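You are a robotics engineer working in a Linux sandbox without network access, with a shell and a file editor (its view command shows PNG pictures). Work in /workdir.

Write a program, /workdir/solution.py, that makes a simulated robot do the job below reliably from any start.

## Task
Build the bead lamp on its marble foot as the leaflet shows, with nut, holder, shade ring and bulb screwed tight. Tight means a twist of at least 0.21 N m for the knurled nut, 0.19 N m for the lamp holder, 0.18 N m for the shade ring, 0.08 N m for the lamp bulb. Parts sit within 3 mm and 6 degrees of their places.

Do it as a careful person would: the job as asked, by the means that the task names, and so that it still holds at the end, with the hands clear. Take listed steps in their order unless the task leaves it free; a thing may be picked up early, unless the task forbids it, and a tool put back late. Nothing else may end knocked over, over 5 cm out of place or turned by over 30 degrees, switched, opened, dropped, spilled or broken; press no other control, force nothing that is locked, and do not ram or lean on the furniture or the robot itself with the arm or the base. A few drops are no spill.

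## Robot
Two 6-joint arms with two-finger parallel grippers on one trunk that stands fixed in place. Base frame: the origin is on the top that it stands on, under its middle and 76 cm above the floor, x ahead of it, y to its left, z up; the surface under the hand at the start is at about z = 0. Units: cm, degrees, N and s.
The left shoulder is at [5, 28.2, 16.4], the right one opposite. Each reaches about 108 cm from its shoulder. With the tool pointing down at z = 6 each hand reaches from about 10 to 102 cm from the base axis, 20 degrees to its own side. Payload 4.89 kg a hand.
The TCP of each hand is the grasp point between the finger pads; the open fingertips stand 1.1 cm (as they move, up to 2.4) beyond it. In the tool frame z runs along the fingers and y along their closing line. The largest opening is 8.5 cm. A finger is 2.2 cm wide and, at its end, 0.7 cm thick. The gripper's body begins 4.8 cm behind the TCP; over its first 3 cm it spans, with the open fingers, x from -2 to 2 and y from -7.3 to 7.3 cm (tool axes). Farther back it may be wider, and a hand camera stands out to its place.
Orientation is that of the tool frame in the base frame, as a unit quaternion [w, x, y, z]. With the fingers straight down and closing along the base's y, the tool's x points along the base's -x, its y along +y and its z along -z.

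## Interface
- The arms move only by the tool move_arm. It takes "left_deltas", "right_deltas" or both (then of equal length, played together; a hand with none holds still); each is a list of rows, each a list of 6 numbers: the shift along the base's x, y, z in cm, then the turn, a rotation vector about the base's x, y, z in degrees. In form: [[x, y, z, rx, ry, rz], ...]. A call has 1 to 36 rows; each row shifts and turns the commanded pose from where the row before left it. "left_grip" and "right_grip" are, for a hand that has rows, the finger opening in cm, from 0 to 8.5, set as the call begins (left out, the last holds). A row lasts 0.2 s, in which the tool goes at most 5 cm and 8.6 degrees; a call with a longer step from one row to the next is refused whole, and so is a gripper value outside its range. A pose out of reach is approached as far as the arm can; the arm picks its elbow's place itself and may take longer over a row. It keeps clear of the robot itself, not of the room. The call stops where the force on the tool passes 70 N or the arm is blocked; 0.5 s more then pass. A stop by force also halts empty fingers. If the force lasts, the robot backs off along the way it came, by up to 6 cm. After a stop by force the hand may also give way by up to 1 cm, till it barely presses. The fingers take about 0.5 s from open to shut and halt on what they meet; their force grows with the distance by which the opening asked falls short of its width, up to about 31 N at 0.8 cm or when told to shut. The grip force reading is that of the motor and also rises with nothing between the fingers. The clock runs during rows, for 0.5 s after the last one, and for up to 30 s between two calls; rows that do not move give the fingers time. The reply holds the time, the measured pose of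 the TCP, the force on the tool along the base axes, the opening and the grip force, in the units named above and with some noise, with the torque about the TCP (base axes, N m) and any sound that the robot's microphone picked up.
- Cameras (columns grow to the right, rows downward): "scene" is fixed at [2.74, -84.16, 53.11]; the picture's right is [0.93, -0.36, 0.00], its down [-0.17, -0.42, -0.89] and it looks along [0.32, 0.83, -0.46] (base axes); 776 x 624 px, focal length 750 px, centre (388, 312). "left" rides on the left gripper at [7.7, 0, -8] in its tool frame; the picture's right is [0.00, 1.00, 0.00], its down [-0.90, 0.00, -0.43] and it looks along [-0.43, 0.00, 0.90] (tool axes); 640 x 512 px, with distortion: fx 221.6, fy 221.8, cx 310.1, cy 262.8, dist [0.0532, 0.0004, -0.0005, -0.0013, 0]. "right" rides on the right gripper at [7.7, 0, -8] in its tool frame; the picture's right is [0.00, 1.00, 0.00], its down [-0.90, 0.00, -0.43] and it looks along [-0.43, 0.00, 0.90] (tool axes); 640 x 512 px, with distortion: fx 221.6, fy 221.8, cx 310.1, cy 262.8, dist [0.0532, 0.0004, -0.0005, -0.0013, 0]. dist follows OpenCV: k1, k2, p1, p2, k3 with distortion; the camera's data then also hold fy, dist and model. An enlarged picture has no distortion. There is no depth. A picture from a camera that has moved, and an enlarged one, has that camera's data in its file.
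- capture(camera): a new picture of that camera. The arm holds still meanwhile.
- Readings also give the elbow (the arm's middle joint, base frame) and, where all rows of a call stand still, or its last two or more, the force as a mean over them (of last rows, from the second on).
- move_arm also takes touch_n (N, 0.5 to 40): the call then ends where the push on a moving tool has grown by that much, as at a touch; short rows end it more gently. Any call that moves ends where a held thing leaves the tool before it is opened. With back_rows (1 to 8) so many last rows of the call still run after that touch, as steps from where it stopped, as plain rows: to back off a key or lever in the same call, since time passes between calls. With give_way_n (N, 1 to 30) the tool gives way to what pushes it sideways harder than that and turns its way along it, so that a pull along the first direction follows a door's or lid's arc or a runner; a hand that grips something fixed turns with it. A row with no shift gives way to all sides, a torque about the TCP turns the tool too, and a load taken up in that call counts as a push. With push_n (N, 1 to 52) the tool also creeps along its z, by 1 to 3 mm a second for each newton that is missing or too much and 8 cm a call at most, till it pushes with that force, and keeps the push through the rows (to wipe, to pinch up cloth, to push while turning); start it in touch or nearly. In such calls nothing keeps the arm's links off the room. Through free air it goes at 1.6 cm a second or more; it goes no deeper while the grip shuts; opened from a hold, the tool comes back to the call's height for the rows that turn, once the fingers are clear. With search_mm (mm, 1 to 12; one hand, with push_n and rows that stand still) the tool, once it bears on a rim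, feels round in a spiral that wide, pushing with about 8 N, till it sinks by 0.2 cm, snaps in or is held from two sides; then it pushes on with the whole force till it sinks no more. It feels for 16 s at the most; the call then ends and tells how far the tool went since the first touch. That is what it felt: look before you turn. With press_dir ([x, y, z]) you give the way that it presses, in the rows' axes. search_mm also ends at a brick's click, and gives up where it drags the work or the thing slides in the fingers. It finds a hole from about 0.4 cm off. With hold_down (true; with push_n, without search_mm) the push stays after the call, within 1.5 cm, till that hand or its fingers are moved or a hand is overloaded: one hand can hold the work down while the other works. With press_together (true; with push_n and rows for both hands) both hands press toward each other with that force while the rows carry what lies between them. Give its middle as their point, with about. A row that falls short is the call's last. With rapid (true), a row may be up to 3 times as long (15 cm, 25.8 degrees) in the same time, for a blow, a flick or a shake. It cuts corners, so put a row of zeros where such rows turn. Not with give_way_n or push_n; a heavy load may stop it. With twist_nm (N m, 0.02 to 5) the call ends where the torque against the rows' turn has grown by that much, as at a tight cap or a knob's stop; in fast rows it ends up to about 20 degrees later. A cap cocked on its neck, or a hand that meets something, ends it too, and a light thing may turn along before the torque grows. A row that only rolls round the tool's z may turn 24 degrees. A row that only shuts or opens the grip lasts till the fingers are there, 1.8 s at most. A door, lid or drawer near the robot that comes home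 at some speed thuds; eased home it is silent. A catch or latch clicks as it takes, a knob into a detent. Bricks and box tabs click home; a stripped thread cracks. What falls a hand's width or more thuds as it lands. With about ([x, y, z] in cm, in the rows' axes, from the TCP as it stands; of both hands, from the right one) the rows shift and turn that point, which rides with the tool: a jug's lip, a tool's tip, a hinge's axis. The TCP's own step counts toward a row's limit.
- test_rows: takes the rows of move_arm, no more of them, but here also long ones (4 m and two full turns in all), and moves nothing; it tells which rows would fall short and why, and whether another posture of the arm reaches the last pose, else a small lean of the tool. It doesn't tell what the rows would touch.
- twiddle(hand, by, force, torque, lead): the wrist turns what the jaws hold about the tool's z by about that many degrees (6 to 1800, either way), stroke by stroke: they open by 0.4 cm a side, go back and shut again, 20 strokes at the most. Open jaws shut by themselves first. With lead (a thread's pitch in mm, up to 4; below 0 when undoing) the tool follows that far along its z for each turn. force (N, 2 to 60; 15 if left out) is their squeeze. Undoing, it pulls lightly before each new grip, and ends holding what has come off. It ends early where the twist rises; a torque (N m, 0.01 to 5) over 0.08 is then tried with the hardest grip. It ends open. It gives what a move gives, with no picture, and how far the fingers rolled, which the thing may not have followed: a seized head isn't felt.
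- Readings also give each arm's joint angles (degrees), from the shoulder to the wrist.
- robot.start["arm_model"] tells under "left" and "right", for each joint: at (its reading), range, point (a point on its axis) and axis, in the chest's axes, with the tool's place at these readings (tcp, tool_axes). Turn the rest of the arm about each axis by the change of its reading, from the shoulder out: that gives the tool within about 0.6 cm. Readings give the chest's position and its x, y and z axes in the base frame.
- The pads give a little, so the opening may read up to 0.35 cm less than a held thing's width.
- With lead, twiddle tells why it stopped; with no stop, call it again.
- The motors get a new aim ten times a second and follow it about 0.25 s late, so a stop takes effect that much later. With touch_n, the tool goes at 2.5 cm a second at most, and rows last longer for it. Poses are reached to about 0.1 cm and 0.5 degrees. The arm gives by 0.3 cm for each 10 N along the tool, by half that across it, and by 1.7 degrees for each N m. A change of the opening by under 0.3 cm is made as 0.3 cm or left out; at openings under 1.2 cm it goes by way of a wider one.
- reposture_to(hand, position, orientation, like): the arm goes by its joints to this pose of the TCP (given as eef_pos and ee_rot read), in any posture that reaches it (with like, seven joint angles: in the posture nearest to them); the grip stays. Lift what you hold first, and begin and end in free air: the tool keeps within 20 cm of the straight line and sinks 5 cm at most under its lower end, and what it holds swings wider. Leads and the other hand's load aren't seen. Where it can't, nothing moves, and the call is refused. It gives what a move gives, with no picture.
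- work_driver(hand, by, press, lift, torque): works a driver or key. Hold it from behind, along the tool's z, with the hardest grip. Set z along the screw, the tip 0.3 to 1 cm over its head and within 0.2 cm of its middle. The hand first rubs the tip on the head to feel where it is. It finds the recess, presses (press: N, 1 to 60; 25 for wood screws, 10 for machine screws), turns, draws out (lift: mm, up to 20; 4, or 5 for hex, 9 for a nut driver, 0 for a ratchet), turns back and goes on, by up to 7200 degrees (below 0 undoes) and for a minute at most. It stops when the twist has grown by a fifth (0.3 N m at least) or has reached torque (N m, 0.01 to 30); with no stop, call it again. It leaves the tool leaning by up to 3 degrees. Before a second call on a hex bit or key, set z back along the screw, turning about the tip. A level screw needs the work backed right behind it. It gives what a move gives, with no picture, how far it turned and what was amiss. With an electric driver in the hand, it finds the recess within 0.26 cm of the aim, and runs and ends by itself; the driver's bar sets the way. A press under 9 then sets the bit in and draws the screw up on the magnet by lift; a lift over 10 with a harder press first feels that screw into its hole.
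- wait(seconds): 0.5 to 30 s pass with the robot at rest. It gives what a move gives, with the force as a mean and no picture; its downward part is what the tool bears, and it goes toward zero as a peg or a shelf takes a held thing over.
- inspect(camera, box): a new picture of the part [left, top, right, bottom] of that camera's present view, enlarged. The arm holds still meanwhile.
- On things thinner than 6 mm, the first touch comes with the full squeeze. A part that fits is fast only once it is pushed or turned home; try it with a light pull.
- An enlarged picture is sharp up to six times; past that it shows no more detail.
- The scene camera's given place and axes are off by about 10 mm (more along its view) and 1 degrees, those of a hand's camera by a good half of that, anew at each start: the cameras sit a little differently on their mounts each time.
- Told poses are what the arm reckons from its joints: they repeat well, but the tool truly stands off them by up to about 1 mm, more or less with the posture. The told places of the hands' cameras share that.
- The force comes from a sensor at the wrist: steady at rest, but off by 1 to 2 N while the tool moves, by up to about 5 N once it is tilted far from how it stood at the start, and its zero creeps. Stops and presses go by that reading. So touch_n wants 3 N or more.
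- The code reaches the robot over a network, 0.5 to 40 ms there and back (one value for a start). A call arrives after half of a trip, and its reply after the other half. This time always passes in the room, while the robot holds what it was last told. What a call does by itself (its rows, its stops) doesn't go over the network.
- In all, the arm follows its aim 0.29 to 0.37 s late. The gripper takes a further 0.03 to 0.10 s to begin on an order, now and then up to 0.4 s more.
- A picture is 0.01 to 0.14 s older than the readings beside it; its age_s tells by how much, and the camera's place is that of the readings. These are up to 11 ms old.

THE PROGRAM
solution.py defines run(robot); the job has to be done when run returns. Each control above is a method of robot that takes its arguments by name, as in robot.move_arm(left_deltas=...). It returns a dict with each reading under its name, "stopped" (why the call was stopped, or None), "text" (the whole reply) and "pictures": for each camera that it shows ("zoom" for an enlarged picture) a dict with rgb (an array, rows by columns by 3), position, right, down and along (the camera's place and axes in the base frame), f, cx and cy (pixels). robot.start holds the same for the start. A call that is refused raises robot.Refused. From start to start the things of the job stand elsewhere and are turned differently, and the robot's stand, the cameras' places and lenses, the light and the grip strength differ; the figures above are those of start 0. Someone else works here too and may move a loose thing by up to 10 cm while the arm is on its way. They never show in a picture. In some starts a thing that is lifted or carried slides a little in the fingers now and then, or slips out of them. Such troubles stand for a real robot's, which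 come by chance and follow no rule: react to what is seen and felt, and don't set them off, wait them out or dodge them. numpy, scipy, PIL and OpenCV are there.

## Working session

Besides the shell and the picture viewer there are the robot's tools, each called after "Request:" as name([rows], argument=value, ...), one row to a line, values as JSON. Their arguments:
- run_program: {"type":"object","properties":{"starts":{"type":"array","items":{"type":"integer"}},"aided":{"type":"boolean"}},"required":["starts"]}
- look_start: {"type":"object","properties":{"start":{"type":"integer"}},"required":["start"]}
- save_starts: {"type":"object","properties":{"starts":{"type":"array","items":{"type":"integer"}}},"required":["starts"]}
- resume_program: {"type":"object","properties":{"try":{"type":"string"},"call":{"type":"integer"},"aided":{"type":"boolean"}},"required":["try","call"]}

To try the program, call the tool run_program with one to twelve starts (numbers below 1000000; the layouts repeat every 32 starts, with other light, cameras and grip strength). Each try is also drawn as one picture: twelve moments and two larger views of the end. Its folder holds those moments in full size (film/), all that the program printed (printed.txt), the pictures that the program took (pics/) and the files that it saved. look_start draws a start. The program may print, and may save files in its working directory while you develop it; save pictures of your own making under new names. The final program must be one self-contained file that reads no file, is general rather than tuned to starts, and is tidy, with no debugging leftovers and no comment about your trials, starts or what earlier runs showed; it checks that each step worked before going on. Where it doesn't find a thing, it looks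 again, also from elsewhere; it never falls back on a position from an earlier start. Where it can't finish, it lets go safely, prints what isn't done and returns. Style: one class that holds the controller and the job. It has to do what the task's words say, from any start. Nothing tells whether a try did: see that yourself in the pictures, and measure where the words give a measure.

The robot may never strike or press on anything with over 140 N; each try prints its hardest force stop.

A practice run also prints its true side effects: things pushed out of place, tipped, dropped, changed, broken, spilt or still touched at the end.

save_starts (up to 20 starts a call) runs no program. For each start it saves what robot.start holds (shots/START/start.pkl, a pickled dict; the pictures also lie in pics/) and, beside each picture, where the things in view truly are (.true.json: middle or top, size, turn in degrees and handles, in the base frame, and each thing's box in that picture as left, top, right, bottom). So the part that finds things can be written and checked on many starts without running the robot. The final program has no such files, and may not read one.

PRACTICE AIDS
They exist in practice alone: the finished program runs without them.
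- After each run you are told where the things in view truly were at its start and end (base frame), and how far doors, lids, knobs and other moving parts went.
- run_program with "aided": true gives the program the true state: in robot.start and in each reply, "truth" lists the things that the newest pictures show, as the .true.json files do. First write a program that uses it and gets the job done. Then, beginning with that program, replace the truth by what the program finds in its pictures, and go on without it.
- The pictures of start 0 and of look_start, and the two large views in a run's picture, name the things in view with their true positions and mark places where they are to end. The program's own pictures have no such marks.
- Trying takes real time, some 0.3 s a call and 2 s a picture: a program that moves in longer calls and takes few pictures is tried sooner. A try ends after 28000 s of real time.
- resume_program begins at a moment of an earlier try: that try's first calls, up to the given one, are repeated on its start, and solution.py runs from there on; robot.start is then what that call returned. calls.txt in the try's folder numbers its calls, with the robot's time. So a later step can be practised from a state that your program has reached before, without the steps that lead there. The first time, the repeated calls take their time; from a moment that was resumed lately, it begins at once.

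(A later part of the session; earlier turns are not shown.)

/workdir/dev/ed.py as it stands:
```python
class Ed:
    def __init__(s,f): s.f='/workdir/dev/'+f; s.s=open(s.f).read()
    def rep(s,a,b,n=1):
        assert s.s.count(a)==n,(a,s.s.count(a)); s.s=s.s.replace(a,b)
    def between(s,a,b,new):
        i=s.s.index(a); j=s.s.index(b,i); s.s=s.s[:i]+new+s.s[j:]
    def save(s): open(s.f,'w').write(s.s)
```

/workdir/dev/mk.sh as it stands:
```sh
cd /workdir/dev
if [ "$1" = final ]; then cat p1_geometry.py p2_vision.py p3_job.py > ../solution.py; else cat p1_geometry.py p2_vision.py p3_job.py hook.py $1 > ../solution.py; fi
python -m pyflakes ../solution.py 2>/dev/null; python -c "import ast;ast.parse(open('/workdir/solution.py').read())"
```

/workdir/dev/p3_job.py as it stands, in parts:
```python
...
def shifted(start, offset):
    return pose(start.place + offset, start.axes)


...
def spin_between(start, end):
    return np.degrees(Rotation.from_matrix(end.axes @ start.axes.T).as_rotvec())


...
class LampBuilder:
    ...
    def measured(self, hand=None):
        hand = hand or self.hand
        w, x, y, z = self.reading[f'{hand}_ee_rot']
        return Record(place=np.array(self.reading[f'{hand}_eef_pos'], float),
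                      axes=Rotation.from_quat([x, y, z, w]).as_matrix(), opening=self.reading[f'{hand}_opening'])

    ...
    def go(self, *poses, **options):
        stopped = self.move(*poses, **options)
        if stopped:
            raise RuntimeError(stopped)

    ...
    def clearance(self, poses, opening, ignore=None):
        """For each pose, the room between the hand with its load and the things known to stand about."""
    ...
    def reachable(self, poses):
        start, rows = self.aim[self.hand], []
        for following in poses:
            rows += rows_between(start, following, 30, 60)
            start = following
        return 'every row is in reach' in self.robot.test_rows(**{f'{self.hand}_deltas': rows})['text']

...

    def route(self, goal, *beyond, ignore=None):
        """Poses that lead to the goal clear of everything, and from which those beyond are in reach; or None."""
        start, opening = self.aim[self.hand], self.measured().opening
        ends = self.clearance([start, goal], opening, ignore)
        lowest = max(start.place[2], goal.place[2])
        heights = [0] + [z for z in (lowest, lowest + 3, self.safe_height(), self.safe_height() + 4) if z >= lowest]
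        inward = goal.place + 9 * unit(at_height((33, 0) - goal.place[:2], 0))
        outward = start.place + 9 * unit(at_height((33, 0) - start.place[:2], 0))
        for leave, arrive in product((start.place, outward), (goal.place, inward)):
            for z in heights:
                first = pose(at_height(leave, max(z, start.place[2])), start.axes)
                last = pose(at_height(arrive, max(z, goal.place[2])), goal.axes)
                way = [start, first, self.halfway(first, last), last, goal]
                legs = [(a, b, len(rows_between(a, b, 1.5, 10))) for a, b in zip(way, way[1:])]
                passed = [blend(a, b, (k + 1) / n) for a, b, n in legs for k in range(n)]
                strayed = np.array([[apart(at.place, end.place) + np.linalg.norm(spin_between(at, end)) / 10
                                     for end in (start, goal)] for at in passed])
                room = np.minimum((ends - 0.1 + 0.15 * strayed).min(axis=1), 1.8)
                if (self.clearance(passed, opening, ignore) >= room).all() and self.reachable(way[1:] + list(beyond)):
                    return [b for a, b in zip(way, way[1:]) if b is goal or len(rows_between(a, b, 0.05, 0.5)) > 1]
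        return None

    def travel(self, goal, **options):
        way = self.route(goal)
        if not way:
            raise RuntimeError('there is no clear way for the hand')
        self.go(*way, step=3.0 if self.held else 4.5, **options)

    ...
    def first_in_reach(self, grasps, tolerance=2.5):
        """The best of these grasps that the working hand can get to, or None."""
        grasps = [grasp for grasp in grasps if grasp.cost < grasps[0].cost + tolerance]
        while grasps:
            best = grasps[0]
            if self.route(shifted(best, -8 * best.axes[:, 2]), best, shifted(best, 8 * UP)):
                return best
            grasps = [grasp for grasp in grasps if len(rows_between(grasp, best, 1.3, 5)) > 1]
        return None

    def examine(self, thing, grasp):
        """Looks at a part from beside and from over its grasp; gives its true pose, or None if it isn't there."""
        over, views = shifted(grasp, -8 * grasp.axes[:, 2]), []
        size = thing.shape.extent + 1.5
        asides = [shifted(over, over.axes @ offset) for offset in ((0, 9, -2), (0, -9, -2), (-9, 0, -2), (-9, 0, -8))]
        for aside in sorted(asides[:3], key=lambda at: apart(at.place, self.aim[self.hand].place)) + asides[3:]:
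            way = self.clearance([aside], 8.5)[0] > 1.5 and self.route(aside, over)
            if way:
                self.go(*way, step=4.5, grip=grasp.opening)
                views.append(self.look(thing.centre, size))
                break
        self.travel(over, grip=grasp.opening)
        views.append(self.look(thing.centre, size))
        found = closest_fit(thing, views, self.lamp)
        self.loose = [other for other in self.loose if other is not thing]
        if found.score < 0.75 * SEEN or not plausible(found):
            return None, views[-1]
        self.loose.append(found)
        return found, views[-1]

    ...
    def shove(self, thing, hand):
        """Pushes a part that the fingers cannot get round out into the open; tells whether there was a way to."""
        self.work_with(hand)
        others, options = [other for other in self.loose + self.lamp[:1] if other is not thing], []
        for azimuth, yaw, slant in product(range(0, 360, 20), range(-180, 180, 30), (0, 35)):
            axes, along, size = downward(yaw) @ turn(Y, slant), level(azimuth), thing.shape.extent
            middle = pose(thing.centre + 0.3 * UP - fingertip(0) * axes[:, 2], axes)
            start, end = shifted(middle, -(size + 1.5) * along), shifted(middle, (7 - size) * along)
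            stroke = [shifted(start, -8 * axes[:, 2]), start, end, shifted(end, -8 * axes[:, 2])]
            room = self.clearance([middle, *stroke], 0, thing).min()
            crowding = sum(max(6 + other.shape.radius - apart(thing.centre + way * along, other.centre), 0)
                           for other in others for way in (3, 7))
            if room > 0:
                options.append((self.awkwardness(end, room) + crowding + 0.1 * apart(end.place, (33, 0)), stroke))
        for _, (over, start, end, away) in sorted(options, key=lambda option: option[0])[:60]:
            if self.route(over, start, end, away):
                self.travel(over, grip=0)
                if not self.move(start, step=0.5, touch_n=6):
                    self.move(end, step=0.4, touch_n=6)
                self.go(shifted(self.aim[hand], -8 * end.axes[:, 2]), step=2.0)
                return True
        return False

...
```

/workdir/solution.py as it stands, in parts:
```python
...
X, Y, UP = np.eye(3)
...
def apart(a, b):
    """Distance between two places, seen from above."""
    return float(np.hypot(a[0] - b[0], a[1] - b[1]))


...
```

```bash
cd /workdir/dev; grep -n "ignore" p3_job.py; cat > /tmp/e.py <<'E'
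import sys; sys.path.insert(0,'/workdir/dev')
from ed import Ed
e=Ed('p3_job.py')
e.rep('''    def route(self, goal, *beyond, ignore=None):
        """Poses that lead to the goal clear of everything, and from which those beyond are in reach; or None."""
        start, opening = self.aim[self.hand], self.measured().opening
        ends = self.clearance([start, goal], opening, ignore)
''','''    def route(self, goal, *beyond, grip=None):
        """Poses that lead to the goal clear of everything, and from which those beyond are in reach; or None.

        grip is an opening that the fingers take on the way.
        """
        def clear(poses, opening):
            strayed = np.array([[apart(at.place, end.place) + np.linalg.norm(spin_between(at, end)) / 10
                                 for end in (start, goal)] for at in poses])
            room = (self.clearance([start, goal], opening) - 0.1 + 0.15 * strayed).min(axis=1)
            return (self.clearance(poses, opening) >= np.minimum(room, 1.8)).all()

        start, openings = self.aim[self.hand], {self.measured().opening, grip} - {None}
''')
e.rep('''                strayed = np.array([[apart(at.place, end.place) + np.linalg.norm(spin_between(at, end)) / 10
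                                     for end in (start, goal)] for at in passed])
                room = np.minimum((ends - 0.1 + 0.15 * strayed).min(axis=1), 1.8)
                if (self.clearance(passed, opening, ignore) >= room).all() and self.reachable(way[1:] + list(beyond)):
''','''                if all(clear(passed, opening) for opening in openings) and self.reachable(way[1:] + list(beyond)):
''')
e.rep('''    def travel(self, goal, **options):
        way = self.route(goal)
''','''    def travel(self, goal, grip=None):
        way = self.route(goal, grip=grip)
''')
e.rep("self.go(*way, step=3.0 if self.held else 4.5, **options)","self.go(*way, step=3.0 if self.held else 4.5, grip=grip)")
e.rep("and self.route(aside, over)\n","and self.route(aside, over, grip=grasp.opening)\n")
e.save()
E
python /tmp/e.py; grep -n "travel(" p3_job.py; sed -n 312,348p p3_job.py; bash mk.sh final; awk 'length>120' ../solution.py; wc -l ../solution.py; grep -n "truth\|pickle\|open(\|INJECT" ../solution.py
```

```text
284:    def clearance(self, poses, opening, ignore=None):
289:        solids = [column for thing in self.loose + self.lamp if thing is not ignore for column in columns(thing)]
314:    def route(self, goal, *beyond, ignore=None):
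317:        ends = self.clearance([start, goal], opening, ignore)
332:                if (self.clearance(passed, opening, ignore) >= room).all() and self.reachable(way[1:] + list(beyond)):
262:            self.travel(self.ready(hand))
341:    def travel(self, goal, grip=None):
572:        self.travel(over, grip=grasp.opening)
635:                self.travel(over, grip=0)
644:        self.travel(shifted(grasp, 8 * UP), grip=grasp.opening)
678:        self.travel(approach[0])
728:        self.travel(shifted(goal, 4 * UP))
827:                self.travel(self.sighting_pose(task, axes))
887:            self.travel(pose(at_height(thing.centre, z) + offset, downward(0)))
959:            self.travel(pose(at_height(self.lamp[0].centre, self.safe_height()), downward(0)), grip=shape.grip + 1.5)
        return blend(pose(start.place, turned_half @ start.axes), pose(end.place, turned_half.T @ end.axes), 0.5)

    def route(self, goal, *beyond, grip=None):
        """Poses that lead to the goal clear of everything, and from which those beyond are in reach; or None.

        grip is an opening that the fingers take on the way.
        """
        def clear(poses, opening):
            strayed = np.array([[apart(at.place, end.place) + np.linalg.norm(spin_between(at, end)) / 10
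                                 for end in (start, goal)] for at in poses])
            room = (self.clearance([start, goal], opening) - 0.1 + 0.15 * strayed).min(axis=1)
            return (self.clearance(poses, opening) >= np.minimum(room, 1.8)).all()

        start, openings = self.aim[self.hand], {self.measured().opening, grip} - {None}
        lowest = max(start.place[2], goal.place[2])
        heights = [0] + [z for z in (lowest, lowest + 3, self.safe_height(), self.safe_height() + 4) if z >= lowest]
        inward = goal.place + 9 * unit(at_height((33, 0) - goal.place[:2], 0))
        outward = start.place + 9 * unit(at_height((33, 0) - start.place[:2], 0))
        for leave, arrive in product((start.place, outward), (goal.place, inward)):
            for z in heights:
                first = pose(at_height(leave, max(z, start.place[2])), start.axes)
                last = pose(at_height(arrive, max(z, goal.place[2])), goal.axes)
                way = [start, first, self.halfway(first, last), last, goal]
                legs = [(a, b, len(rows_between(a, b, 1.5, 10))) for a, b in zip(way, way[1:])]
                passed = [blend(a, b, (k + 1) / n) for a, b, n in legs for k in range(n)]
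                if all(clear(passed, opening) for opening in openings) and self.reachable(way[1:] + list(beyond)):
                    return [b for a, b in zip(way, way[1:]) if b is goal or len(rows_between(a, b, 0.05, 0.5)) > 1]
        return None

    def travel(self, goal, grip=None):
        way = self.route(goal, grip=grip)
        if not way:
            raise RuntimeError('there is no clear way for the hand')
        self.go(*way, step=3.0 if self.held else 4.5, grip=grip)

    # ------------------------------------------------------------ looking

1523 ../solution.py
```

```bash
cd /workdir/dev; cat p2_vision.py
```

```text
# ---------------------------------------------------------------- pictures

SCALE = 8.0
# Mean and spread of log(R/G), log(B/G) and log(G), each relative to the table top.
COLOURS = {
    'brass': ((0.03, -0.80, -0.10), (0.20, 0.42, 0.90)),
    'wood': ((0.06, -0.10, -0.15), (0.09, 0.14, 0.45)),
    'steel': ((-0.12, 0.22, -0.10), (0.20, 0.28, 1.00)),
    'teal': ((-0.85, 0.37, -0.40), (0.35, 0.15, 0.60)),
    'red': ((0.72, 0.27, -0.90), (0.30, 0.18, 0.60)),
    'black': ((-0.18, 0.32, -1.15), (0.10, 0.14, 0.42)),
    'white': ((-0.16, 0.22, 0.10), (0.09, 0.13, 0.50)),
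    'opal': ((-0.12, 0.16, -0.05), (0.09, 0.13, 0.50)),
    'board': ((-0.04, 0.08, -0.40), (0.08, 0.10, 0.40)),
}


def project(view, points):
    local = (points - view.eye) @ view.axes.T
    return local[..., :2] / np.maximum(local[..., 2:], 1e-3) * view.f + view.middle


def onto_plane(view, pixels, z):
    rays = np.c_[(pixels - view.middle) / view.f, np.ones(len(pixels))] @ view.axes
    return view.eye + rays * ((z - view.eye[2]) / rays[:, 2])[:, None]


def remounted(view, error):
    """The view with the camera's mounting error (a turn and a shift in its own axes) taken out."""
    return Record(**{**vars(view), 'eye': view.eye + error[3:] @ view.axes,
                     'axes': Rotation.from_rotvec(error[:3]).as_matrix() @ view.axes})


def framed(view, points, margin=2):
    pixels = project(view, points)
    return ((pixels > margin) & (pixels < np.array(view.tone.shape[1::-1]) - 1 - margin)).all(axis=-1)


def tones(rgb):
    return np.log(rgb.astype(np.float32) + 12)


def smoothed(view, blur):
    """The view's tones, blurred by about this many pixels."""
    grade = max(int(round(2 * np.log2(max(blur, 0.1) / 0.7))), 0)
    if grade not in view.blurred:
        view.blurred[grade] = cv2.GaussianBlur(view.tone, (0, 0), 0.7 * 2 ** (grade / 2))
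    return view.blurred[grade]


def sample(view, points, blur):
    pixels = project(view, points).astype(np.float32)
    return cv2.remap(smoothed(view, blur), pixels, None, cv2.INTER_LINEAR, borderMode=cv2.BORDER_REPLICATE)


def likeness(tone, colour):
    """How well pixels, with the table's tone taken off, agree with a colour: 0 to 1."""
    red, green, blue = np.moveaxis(tone, -1, 0)
    mean, spread = COLOURS[colour]
    off = (np.stack([red - green, blue - green, green], axis=-1) - mean) / spread
    return 1 / (1 + ((off * off).sum(axis=-1) / 4) ** 2)


def unhidden(view, points, things):
    """Which points the camera sees past these things and past its own fingers."""
    rays = unit(view.eye - points)[:, None]
    hidden = np.zeros(len(points), bool)
    for thing in things:
        top = thing.centre[2] + depth_below(thing.shape, -thing.axis)
        length = np.maximum(top - points[:, 2:], 0) / np.maximum(rays[:, :, 2], 0.2)
        steps = np.linspace(0.2, 1, 10 + int(4 * thing.shape.height)) ** 2 * length + 0.05
        hidden |= inside(thing, points[:, None] + rays * steps[..., None]).any(axis=1)
    if len(points) and np.linalg.norm(points[0] - view.hand.place) < 16:
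        hidden |= in_fingers(view.hand, points[:, None] + rays * np.arange(0.1, 14, 0.35)[:, None]).any(axis=1)
    return ~hidden


def edges(view, thing, others=(), count=40):
    """Points on the thing's visible creases and outline, and for each the direction across that edge."""
    shape = thing.shape
    frame = swing(UP, thing.axis)
    eye = (view.eye - thing.centre) @ frame
    reach, bearing = np.hypot(eye[0], eye[1]), np.arctan2(eye[1], eye[0])
    (r, z), (nr, nz) = shape.corners.T, shape.normals.T

    round_about = (np.arange(count) + 0.5) * 2 * np.pi / count
    facing = nr[:, None] * (reach * np.cos(round_about) - r[:, None]) + (nz * (eye[2] - z))[:, None] > 0
    on_edge = (facing != np.roll(facing, 1, axis=0)) | (shape.sharp[:, None] & facing)
    corner, step = np.nonzero(on_edge & (r[:, None] > 0))
    section, normal, phase = shape.corners[corner], shape.rounded[corner], round_about[step]
    crease = shape.sharp[corner]

    grazing = (r * nr - nz * (eye[2] - z)) / np.where(np.abs(nr) > 0.05, nr * reach + 1e-9, 1e-9)
    lengths = np.linalg.norm(shape.sides, axis=1)
    for side in np.nonzero((np.abs(grazing) < 1) & (lengths > 0.25) & (r > 0))[0]:
        n = int(min(lengths[side] / 0.25, count / 3))
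        line = shape.corners[side] + np.outer((np.arange(n) + 0.5) / n, shape.sides[side])
        section = np.r_[section, line, line]
        normal = np.r_[normal, np.tile(shape.normals[side], (2 * n, 1))]
        phase = np.r_[phase, np.repeat([1, -1], n) * np.arccos(grazing[side])]
        crease = np.r_[crease, np.zeros(2 * n, bool)]

    outward = np.c_[np.cos(phase + bearing), np.sin(phase + bearing), 0 * phase] @ frame.T
    points = thing.centre + outward * section[:, :1] + thing.axis * section[:, 1:]
    normal = outward * normal[:, :1] + thing.axis * normal[:, 1:]
    rays = unit(points - view.eye)
    across = np.where(crease[:, None], np.cross(np.cross(thing.axis, outward), rays), normal)
    across = unit(across - rays * (across * rays).sum(axis=1, keepdims=True))
    seen = unhidden(view, points + 0.05 * normal, [thing, *others])
    return points[seen], across[seen]


def surface(thing, spacing=0.3):
    """Points spread evenly just over the thing's surface."""
    shape = thing.shape
    rings = []
    for corner, side, normal in zip(shape.corners, shape.sides, shape.normals):
        n = int(np.linalg.norm(side) / spacing + 0.7)
        for share in (np.arange(n) + 0.5) / max(n, 1):
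            r, z = corner + share * side + 0.04 * normal
            phase = np.linspace(0, 2 * np.pi, max(int(2 * np.pi * r / spacing), 0), endpoint=False)
            rings.append(np.c_[r * np.cos(phase), r * np.sin(phase), np.full(len(phase), z)])
    return thing.centre + np.concatenate(rings) @ swing(UP, thing.axis).T


def contrast(view, points, across, span):
    """Edge strength (0 to 1) along each point's cross direction, and the offsets where it was read."""
    pixel = np.linalg.norm(points.mean(axis=0) - view.eye) / view.f
    step = max(span / 10, 0.6 * pixel)
    n = max(int(span / step + 0.5), 2)
    offsets = np.arange(-n - 1, n + 2) * step
    line = points[:, None] + across[:, None] * offsets[:, None]
    along = (np.cross(across, unit(points - view.eye)) * step)[:, None]
    left, mid, right = (sample(view, line + k * along, 0.8 * step / pixel) for k in (-1, 0, 1))
    tone = (left + mid + right) / 3
    rise = np.linalg.norm(tone[:, 2:] - tone[:, :-2], axis=-1)
    slant = np.linalg.norm(left - right, axis=-1)[:, 1:-1]
    rise = np.maximum(rise - slant, 0)
    return rise / (rise + 0.1), offsets[1:-1]


def backing(view, points, across):
    """How clearly the view shows an edge at each of these points."""
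    strength, offsets = contrast(view, points, across, 0.15)
    near = np.abs(offsets) <= max(0.05, offsets[1] - offsets[0]) * 1.01
    return strength[:, near].max(axis=1) - 0.5 * strength.min(axis=1)


def refine(thing, views, spans=(0.3, 0.2, 0.2, 0.1, 0.1, 0.06), others=(), free=(1, 1, 1, 1)):
    """Moves the thing onto the edges in the views. free weighs its freedom in x, y, z and tilt."""
    thing = part(thing.name, thing.centre, thing.axis)
    for span in spans:
        sideways = swing(UP, thing.axis)[:, :2]
        rows, gaps, weights = [], [], []
        for view in views:
            points, across = edges(view, thing, others, 56)
            keep = framed(view, points)
            if keep.sum() < 10:
                continue
            points, across = points[keep], across[keep]
            strength, offsets = contrast(view, points, across, span)
            low, mid, high = strength[:, :-2], strength[:, 1:-1], strength[:, 2:]
            peaks = mid * ((mid >= low) & (mid > high)) * np.exp(-(offsets[1:-1] / offsets[-1]) ** 2)
            best = np.arange(len(points)), peaks.argmax(axis=1)
            bend = np.minimum((low - 2 * mid + high)[best], -1e-6)
            shift = np.clip((low - high)[best] / (2 * bend), -0.5, 0.5)
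            gaps.append(offsets[1:-1][best[1]] + shift * (offsets[1] - offsets[0]))
            rows.append(np.c_[across, np.cross(points - thing.centre, across) @ sideways])
            weights.append(peaks[best] ** 2)
        if not rows:
            break
        freedom = np.array([*free, free[3]], float)
        rows, gaps, weights = np.concatenate(rows) * freedom, np.concatenate(gaps), np.concatenate(weights)
        change = np.zeros(5)
        for tolerance in (span, span / 2, span / 3, span / 4):
            weighted = rows.T * weights / (1 + ((gaps - rows @ change) / tolerance) ** 2) ** 2
            change = np.linalg.solve(weighted @ rows + 0.05 * np.eye(5), weighted @ gaps)
        change *= freedom
        thing.centre = thing.centre + change[:3]
        thing.axis = Rotation.from_rotvec(sideways @ change[3:]).apply(thing.axis)
    thing.score = agreement(thing, views, others)
    return thing


def agreement(thing, views, others=()):
    """How well the views show this thing at this pose, by its edges and its colour: 0 to 1."""
    found, shades, wanted = [], [], 0
    skin = surface(thing, thing.shape.radius / 5)
    for view in views:
        points, across = edges(view, thing, others)
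        keep = framed(view, points)
        wanted = max(wanted, len(points))
        if keep.sum() < 10:
            continue
        radial = np.linalg.norm(np.cross(points[keep] - thing.centre, thing.axis), axis=1)
        found.append(np.c_[backing(view, points[keep], across[keep]), radial])
        seen = skin[unhidden(view, skin, [thing, *others]) & framed(view, skin)]
        if len(seen):
            shades.append(likeness(sample(view, seen[None], 1)[0] - view.table, thing.shape.colour))
    if not shades:
        return 0.0
    support, radial = np.concatenate(found).T
    outer = radial > 0.6 * thing.shape.radius
    support = min(support[group].mean() for group in (outer, ~outer) if group.mean() > 0.15)
    colour = min(0.1 + 1.4 * np.concatenate(shades).mean(), 1)
    return float(support * colour * min(len(radial) / (0.8 * wanted), 1))


def explained(thing, view, others=()):
    """How much edge in the view the thing accounts for; a pose that hides a part of it accounts for less."""
    points, across = edges(view, thing, others, 120)
    keep = framed(view, points)
    if keep.sum() < 10:
        return 0.0
    flat = project(view, points[keep]) * np.linalg.norm(thing.centre - view.eye) / view.f
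    crowding = np.maximum(1 - np.linalg.norm(flat[:, None] - flat, axis=-1) / 0.3, 0).sum(axis=1)
    return float(((backing(view, points[keep], across[keep]) - 0.3) / crowding).sum())


def overhead(view, low, high, z):
    """The part of the view between two corners on the plane z, as seen straight down, with its edge maps."""
    height = view.eye[2] - z
    top = Record(eye=view.eye, axes=np.array([Y, X, -UP]), f=height * SCALE, hand=view.hand, z=z, source=view,
                 middle=(view.eye[1::-1] - np.array(low[1::-1])) * SCALE)
    grid = np.stack(np.meshgrid(np.arange(low[0], high[0], 1 / SCALE), np.arange(low[1], high[1], 1 / SCALE), [z],
                                indexing='ij'), axis=-1)[:, :, 0]
    top.tone = sample(view, grid, 0.5 * view.f / top.f) - view.table
    top.valid = framed(view, grid, 3)
    gx, gy = (cv2.Sobel(top.tone, cv2.CV_32F, k, 1 - k) / 4 for k in (1, 0))
    top.maps = []
    for phase in np.arange(8) * np.pi / 8:
        rise = np.linalg.norm(gx * np.cos(phase) + gy * np.sin(phase), axis=-1)
        slant = np.linalg.norm(gy * np.cos(phase) - gx * np.sin(phase), axis=-1)
        rise = np.maximum(rise - slant, 0) * top.valid
        top.maps.append(cv2.dilate((255 * rise / (rise + 0.15)).astype(np.uint8), np.ones((2, 2), np.uint8)))
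    top.maps = np.array(top.maps)
    return top


def slide(top, thing, reach, others=()):
    """Slides the thing's edges over the overhead view, up to reach each way; gives it at its best place."""
    points, across = edges(top, thing, others, 24)
    half = int(reach * SCALE)
    column, row = (np.ceil(project(top, points)).astype(int) - half).T
    size = 2 * half + 1
    keep = (row >= 0) & (column >= 0) & (row + size <= top.maps.shape[1]) & (column + size <= top.maps.shape[2])
    if keep.sum() < 8:
        return thing
    bins = np.round(np.arctan2(across @ X, across @ Y) * 8 / np.pi).astype(int) % 8
    windows = sliding_window_view(top.maps, (size, size), axis=(1, 2))
    votes = windows[bins[keep], row[keep], column[keep]].sum(axis=0, dtype=np.int32)
    best = np.unravel_index(votes.argmax(), votes.shape)
    shift = (np.array(best) - half) / SCALE * (top.eye[2] - thing.centre[2]) / (top.eye[2] - top.z)
    return part(thing.name, thing.centre + [*shift, 0], thing.axis, votes.max() / 255 / len(points))


def resting_poses(name, place, fallen=False):
    """The ways in which a part may rest about a place: flat, leaning on a board's edge or, after a fall, toppled."""
    shape = SHAPES[name]
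    if name in ('foot', 'bulb stand'):
        return [part(name, at_height(place, shape.height / 2 + (0 if name == 'foot' else BOARD)))]
    tilt, count = (77, 18) if name == 'bulb' else (10, 6) if shape.radius > 3 else (24, 8)
    leans = [(0, 0)] * 2 + [(tilt, 360 * k / count) for k in range(count)]
    if shape.radius < 1.8 and name != 'bulb':
        leans += [(40, 36 * k) for k in range(10)]
    if fallen and name in ('spacer', 'nut', 'ring', 'shade'):
        leans += [(90, 20 * k) for k in range(9)]
    if fallen and name == 'holder':
        leans += [(102, 20 * k) for k in range(18)] + [(180, 0)]
    axes = [turn(level(azimuth), tilt) @ UP for tilt, azimuth in leans]
    return [part(name, at_height(place, depth_below(shape, axis) + (BOARD if k == 0 or name == 'bulb' else 0.1)), axis)
            for k, axis in enumerate(axes)]


def plausible(thing):
    """Whether a part at this pose rests on the table or on a board."""
    return -0.5 < thing.centre[2] - depth_below(thing.shape, thing.axis) < BOARD + 0.6


def candidates(name, tops, others=(), fallen=False, count=6):
    """The likeliest poses of a part in these overhead views, best first."""
    shape, rough = SHAPES[name], []
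    for top in tops:
        width = int(1.4 * shape.radius * SCALE)
        fill = cv2.blur(likeness(top.tone, shape.colour).astype(np.float32) * top.valid, (width, width))
        busy = cv2.blur(top.maps.max(axis=0), (2 * width, 2 * width))
        promising = (fill > 0.15) & (busy > 20)
        tile = int(6 * SCALE)
        for row in range(0, fill.shape[0], tile):
            for column in range(0, fill.shape[1], tile):
                if promising[row:row + tile, column:column + tile].any():
                    place = onto_plane(top, np.array([[column, row]]) + tile / 2, shape.height / 2 + BOARD)[0]
                    tried = [slide(top, resting, 3.2) for resting in resting_poses(name, place, fallen)]
                    rough += sorted(tried, key=lambda t: -t.score)[:2]
    views = [top.source for top in tops]
    found, starts = [], []
    for thing in sorted(rough, key=lambda t: -t.score):
        if sum(apart(thing.centre, start) < 1 for start in starts) < 3 and len(starts) < 4 * count:
            starts.append(thing.centre)
            found.append(refine(thing, views, (0.35, 0.25, 0.2, 0.15), others, (1, 1, 0.3, 0.5)))
    distinct = []
    for thing in sorted(filter(plausible, found), key=lambda t: -t.score):
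        if all(apart(thing.centre, other.centre) > shape.radius for other in distinct):
            distinct.append(thing)
    return distinct[:count]


def closest_fit(guess, views, others=()):
    """The resting pose near a guess that close views agree with best; flat wins where it does about as well."""
    if guess.name == 'bulb' and guess.axis[2] > 0.9:
        others = [*others, part('bulb stand', at_height(guess.centre, BOARD + 0.8))]
    size = guess.shape.radius + guess.shape.height / 2 + 4
    top = overhead(views[-1], guess.centre - size, guess.centre + size, guess.centre[2])
    rough = [slide(top, resting, 2) for resting in resting_poses(guess.name, guess.centre, lies(guess))]
    starts = [guess, *rough[:2], *sorted(rough[2:], key=lambda t: -t.score)[:3]]
    fits = [refine(start, views, (0.4, 0.3, 0.2, 0.2, 0.1, 0.1, 0.06), others) for start in starts]
    best = max(fits, key=lambda t: t.score * plausible(t))
    if angle(best.axis, UP) < (15 if guess.name == 'bulb' else 6 if best.shape.radius > 3 else 10):
        floor = BOARD if best.centre[2] - best.shape.height / 2 > BOARD / 2 else 0
        flat = part(best.name, at_height(best.centre, floor + best.shape.height / 2))
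        flat = refine(flat, views, (0.15, 0.1, 0.06), others, (1, 1, 0, 0))
        if flat.score > 0.8 * best.score or angle(best.axis, UP) < 4:
            return part(flat.name, flat.centre, UP, max(flat.score, best.score))
    return best


def held_fit(expected, view, others, suspect):
    """The pose of a part in the fingers. A slide has to explain the view clearly better, unless one is suspected."""
    def merit(thing):
        doubt = 0.1 * np.linalg.norm(thing.centre - steady.centre) + (0 if suspect or thing is steady else 0.1)
        return explained(thing, view, others) / (1 + doubt)

    steady = refine(expected, [view], (0.2, 0.15, 0.1, 0.06, 0.06), others, (1, 1, 0, 0))
    slides = [(0, z, 0) for z in (-0.4, 0.4, 1.2, 2.2, 3.0)] + [(0.4, 0, 0), (-0.4, 0, 0), (0, 0, 10), (0, 0, -10)]
    starts = [steady] + [part(expected.name, expected.centre + view.hand.axes @ (x, 0, z),
                              turn(view.hand.axes[:, 1], tilt) @ expected.axis) for x, z, tilt in slides]
    return max([steady] + [refine(start, [view], others=others) for start in starts], key=merit)


def mounting_error(views, foot):
    """The camera's mounting error that makes the veins of the marble agree between views, and what is left."""
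    sift = cv2.SIFT_create(contrastThreshold=0.01, enable_precise_upscale=True)
    ticks = np.arange(-7, 7, 0.04)
    grid = np.stack(np.meshgrid(foot[0] + ticks, foot[1] + ticks, [MARBLE], indexing='ij'), axis=-1)[:, :, 0]
    disc = (np.linalg.norm(grid[..., :2] - foot[:2], axis=-1) < 5.5).astype(np.uint8)
    features = []
    for view in views:
        grey = np.exp(sample(view, grid, 0.7).mean(axis=-1)) - 12
        keys, descriptors = sift.detectAndCompute(grey.clip(0, 255).astype(np.uint8), disc)
        if len(keys) > 10:
            spots = grid[0, 0] + 0.04 * np.array([(key.pt[1], key.pt[0], 0) for key in keys])
            features.append((view, spots, descriptors))
    pairs = []
    for i, (first, spots_a, descriptors_a) in enumerate(features):
        for second, spots_b, descriptors_b in features[:i]:
            matches = cv2.BFMatcher().knnMatch(descriptors_a, descriptors_b, k=2)
            good = np.array([(a.queryIdx, a.trainIdx) for a, b in matches if a.distance < 0.7 * b.distance])
            if len(good) > 5:
                a, b = spots_a[good[:, 0]], spots_b[good[:, 1]]
                alike = np.linalg.norm(a - b - np.median(a - b, axis=0), axis=1) < 0.5
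                if alike.any():
                    pairs.append((first, project(first, a[alike]), second, project(second, b[alike])))
    if len(pairs) < 8:
        return np.zeros(6), np.inf

    def mismatch(error):
        return np.concatenate([onto_plane(remounted(first, error), a, MARBLE)
                               - onto_plane(remounted(second, error), b, MARBLE)
                               for first, a, second, b in pairs])[:, :2].ravel()

    fit = least_squares(mismatch, np.zeros(6), loss='soft_l1', f_scale=0.02, x_scale=[0.01] * 3 + [0.5] * 3)
    return fit.x, float(np.median(np.abs(fit.fun)))
```

```bash
cd /workdir/dev; cat > /tmp/e.py <<'E'
import sys; sys.path.insert(0,'/workdir/dev')
from ed import Ed
e=Ed('p3_job.py')
e.rep("best, shifted(best, 8 * UP)):","best, shifted(best, 8 * UP), grip=best.opening):")
e.rep("if self.route(over, start, end, away):","if self.route(over, start, end, away, grip=0):")
e.save()
E
python /tmp/e.py; bash mk.sh final; awk 'length>120' ../solution.py; for k in 1_geometry 2_vision 3_job; do cp p$k.py p${k:0:1}_038.py; done; cd ..; python -c "import solution; print('ok')"; tail -5 solution.py
```

```text
ok
        return borne[-1] >= wanted


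def run(robot):
    LampBuilder(robot).run()
```

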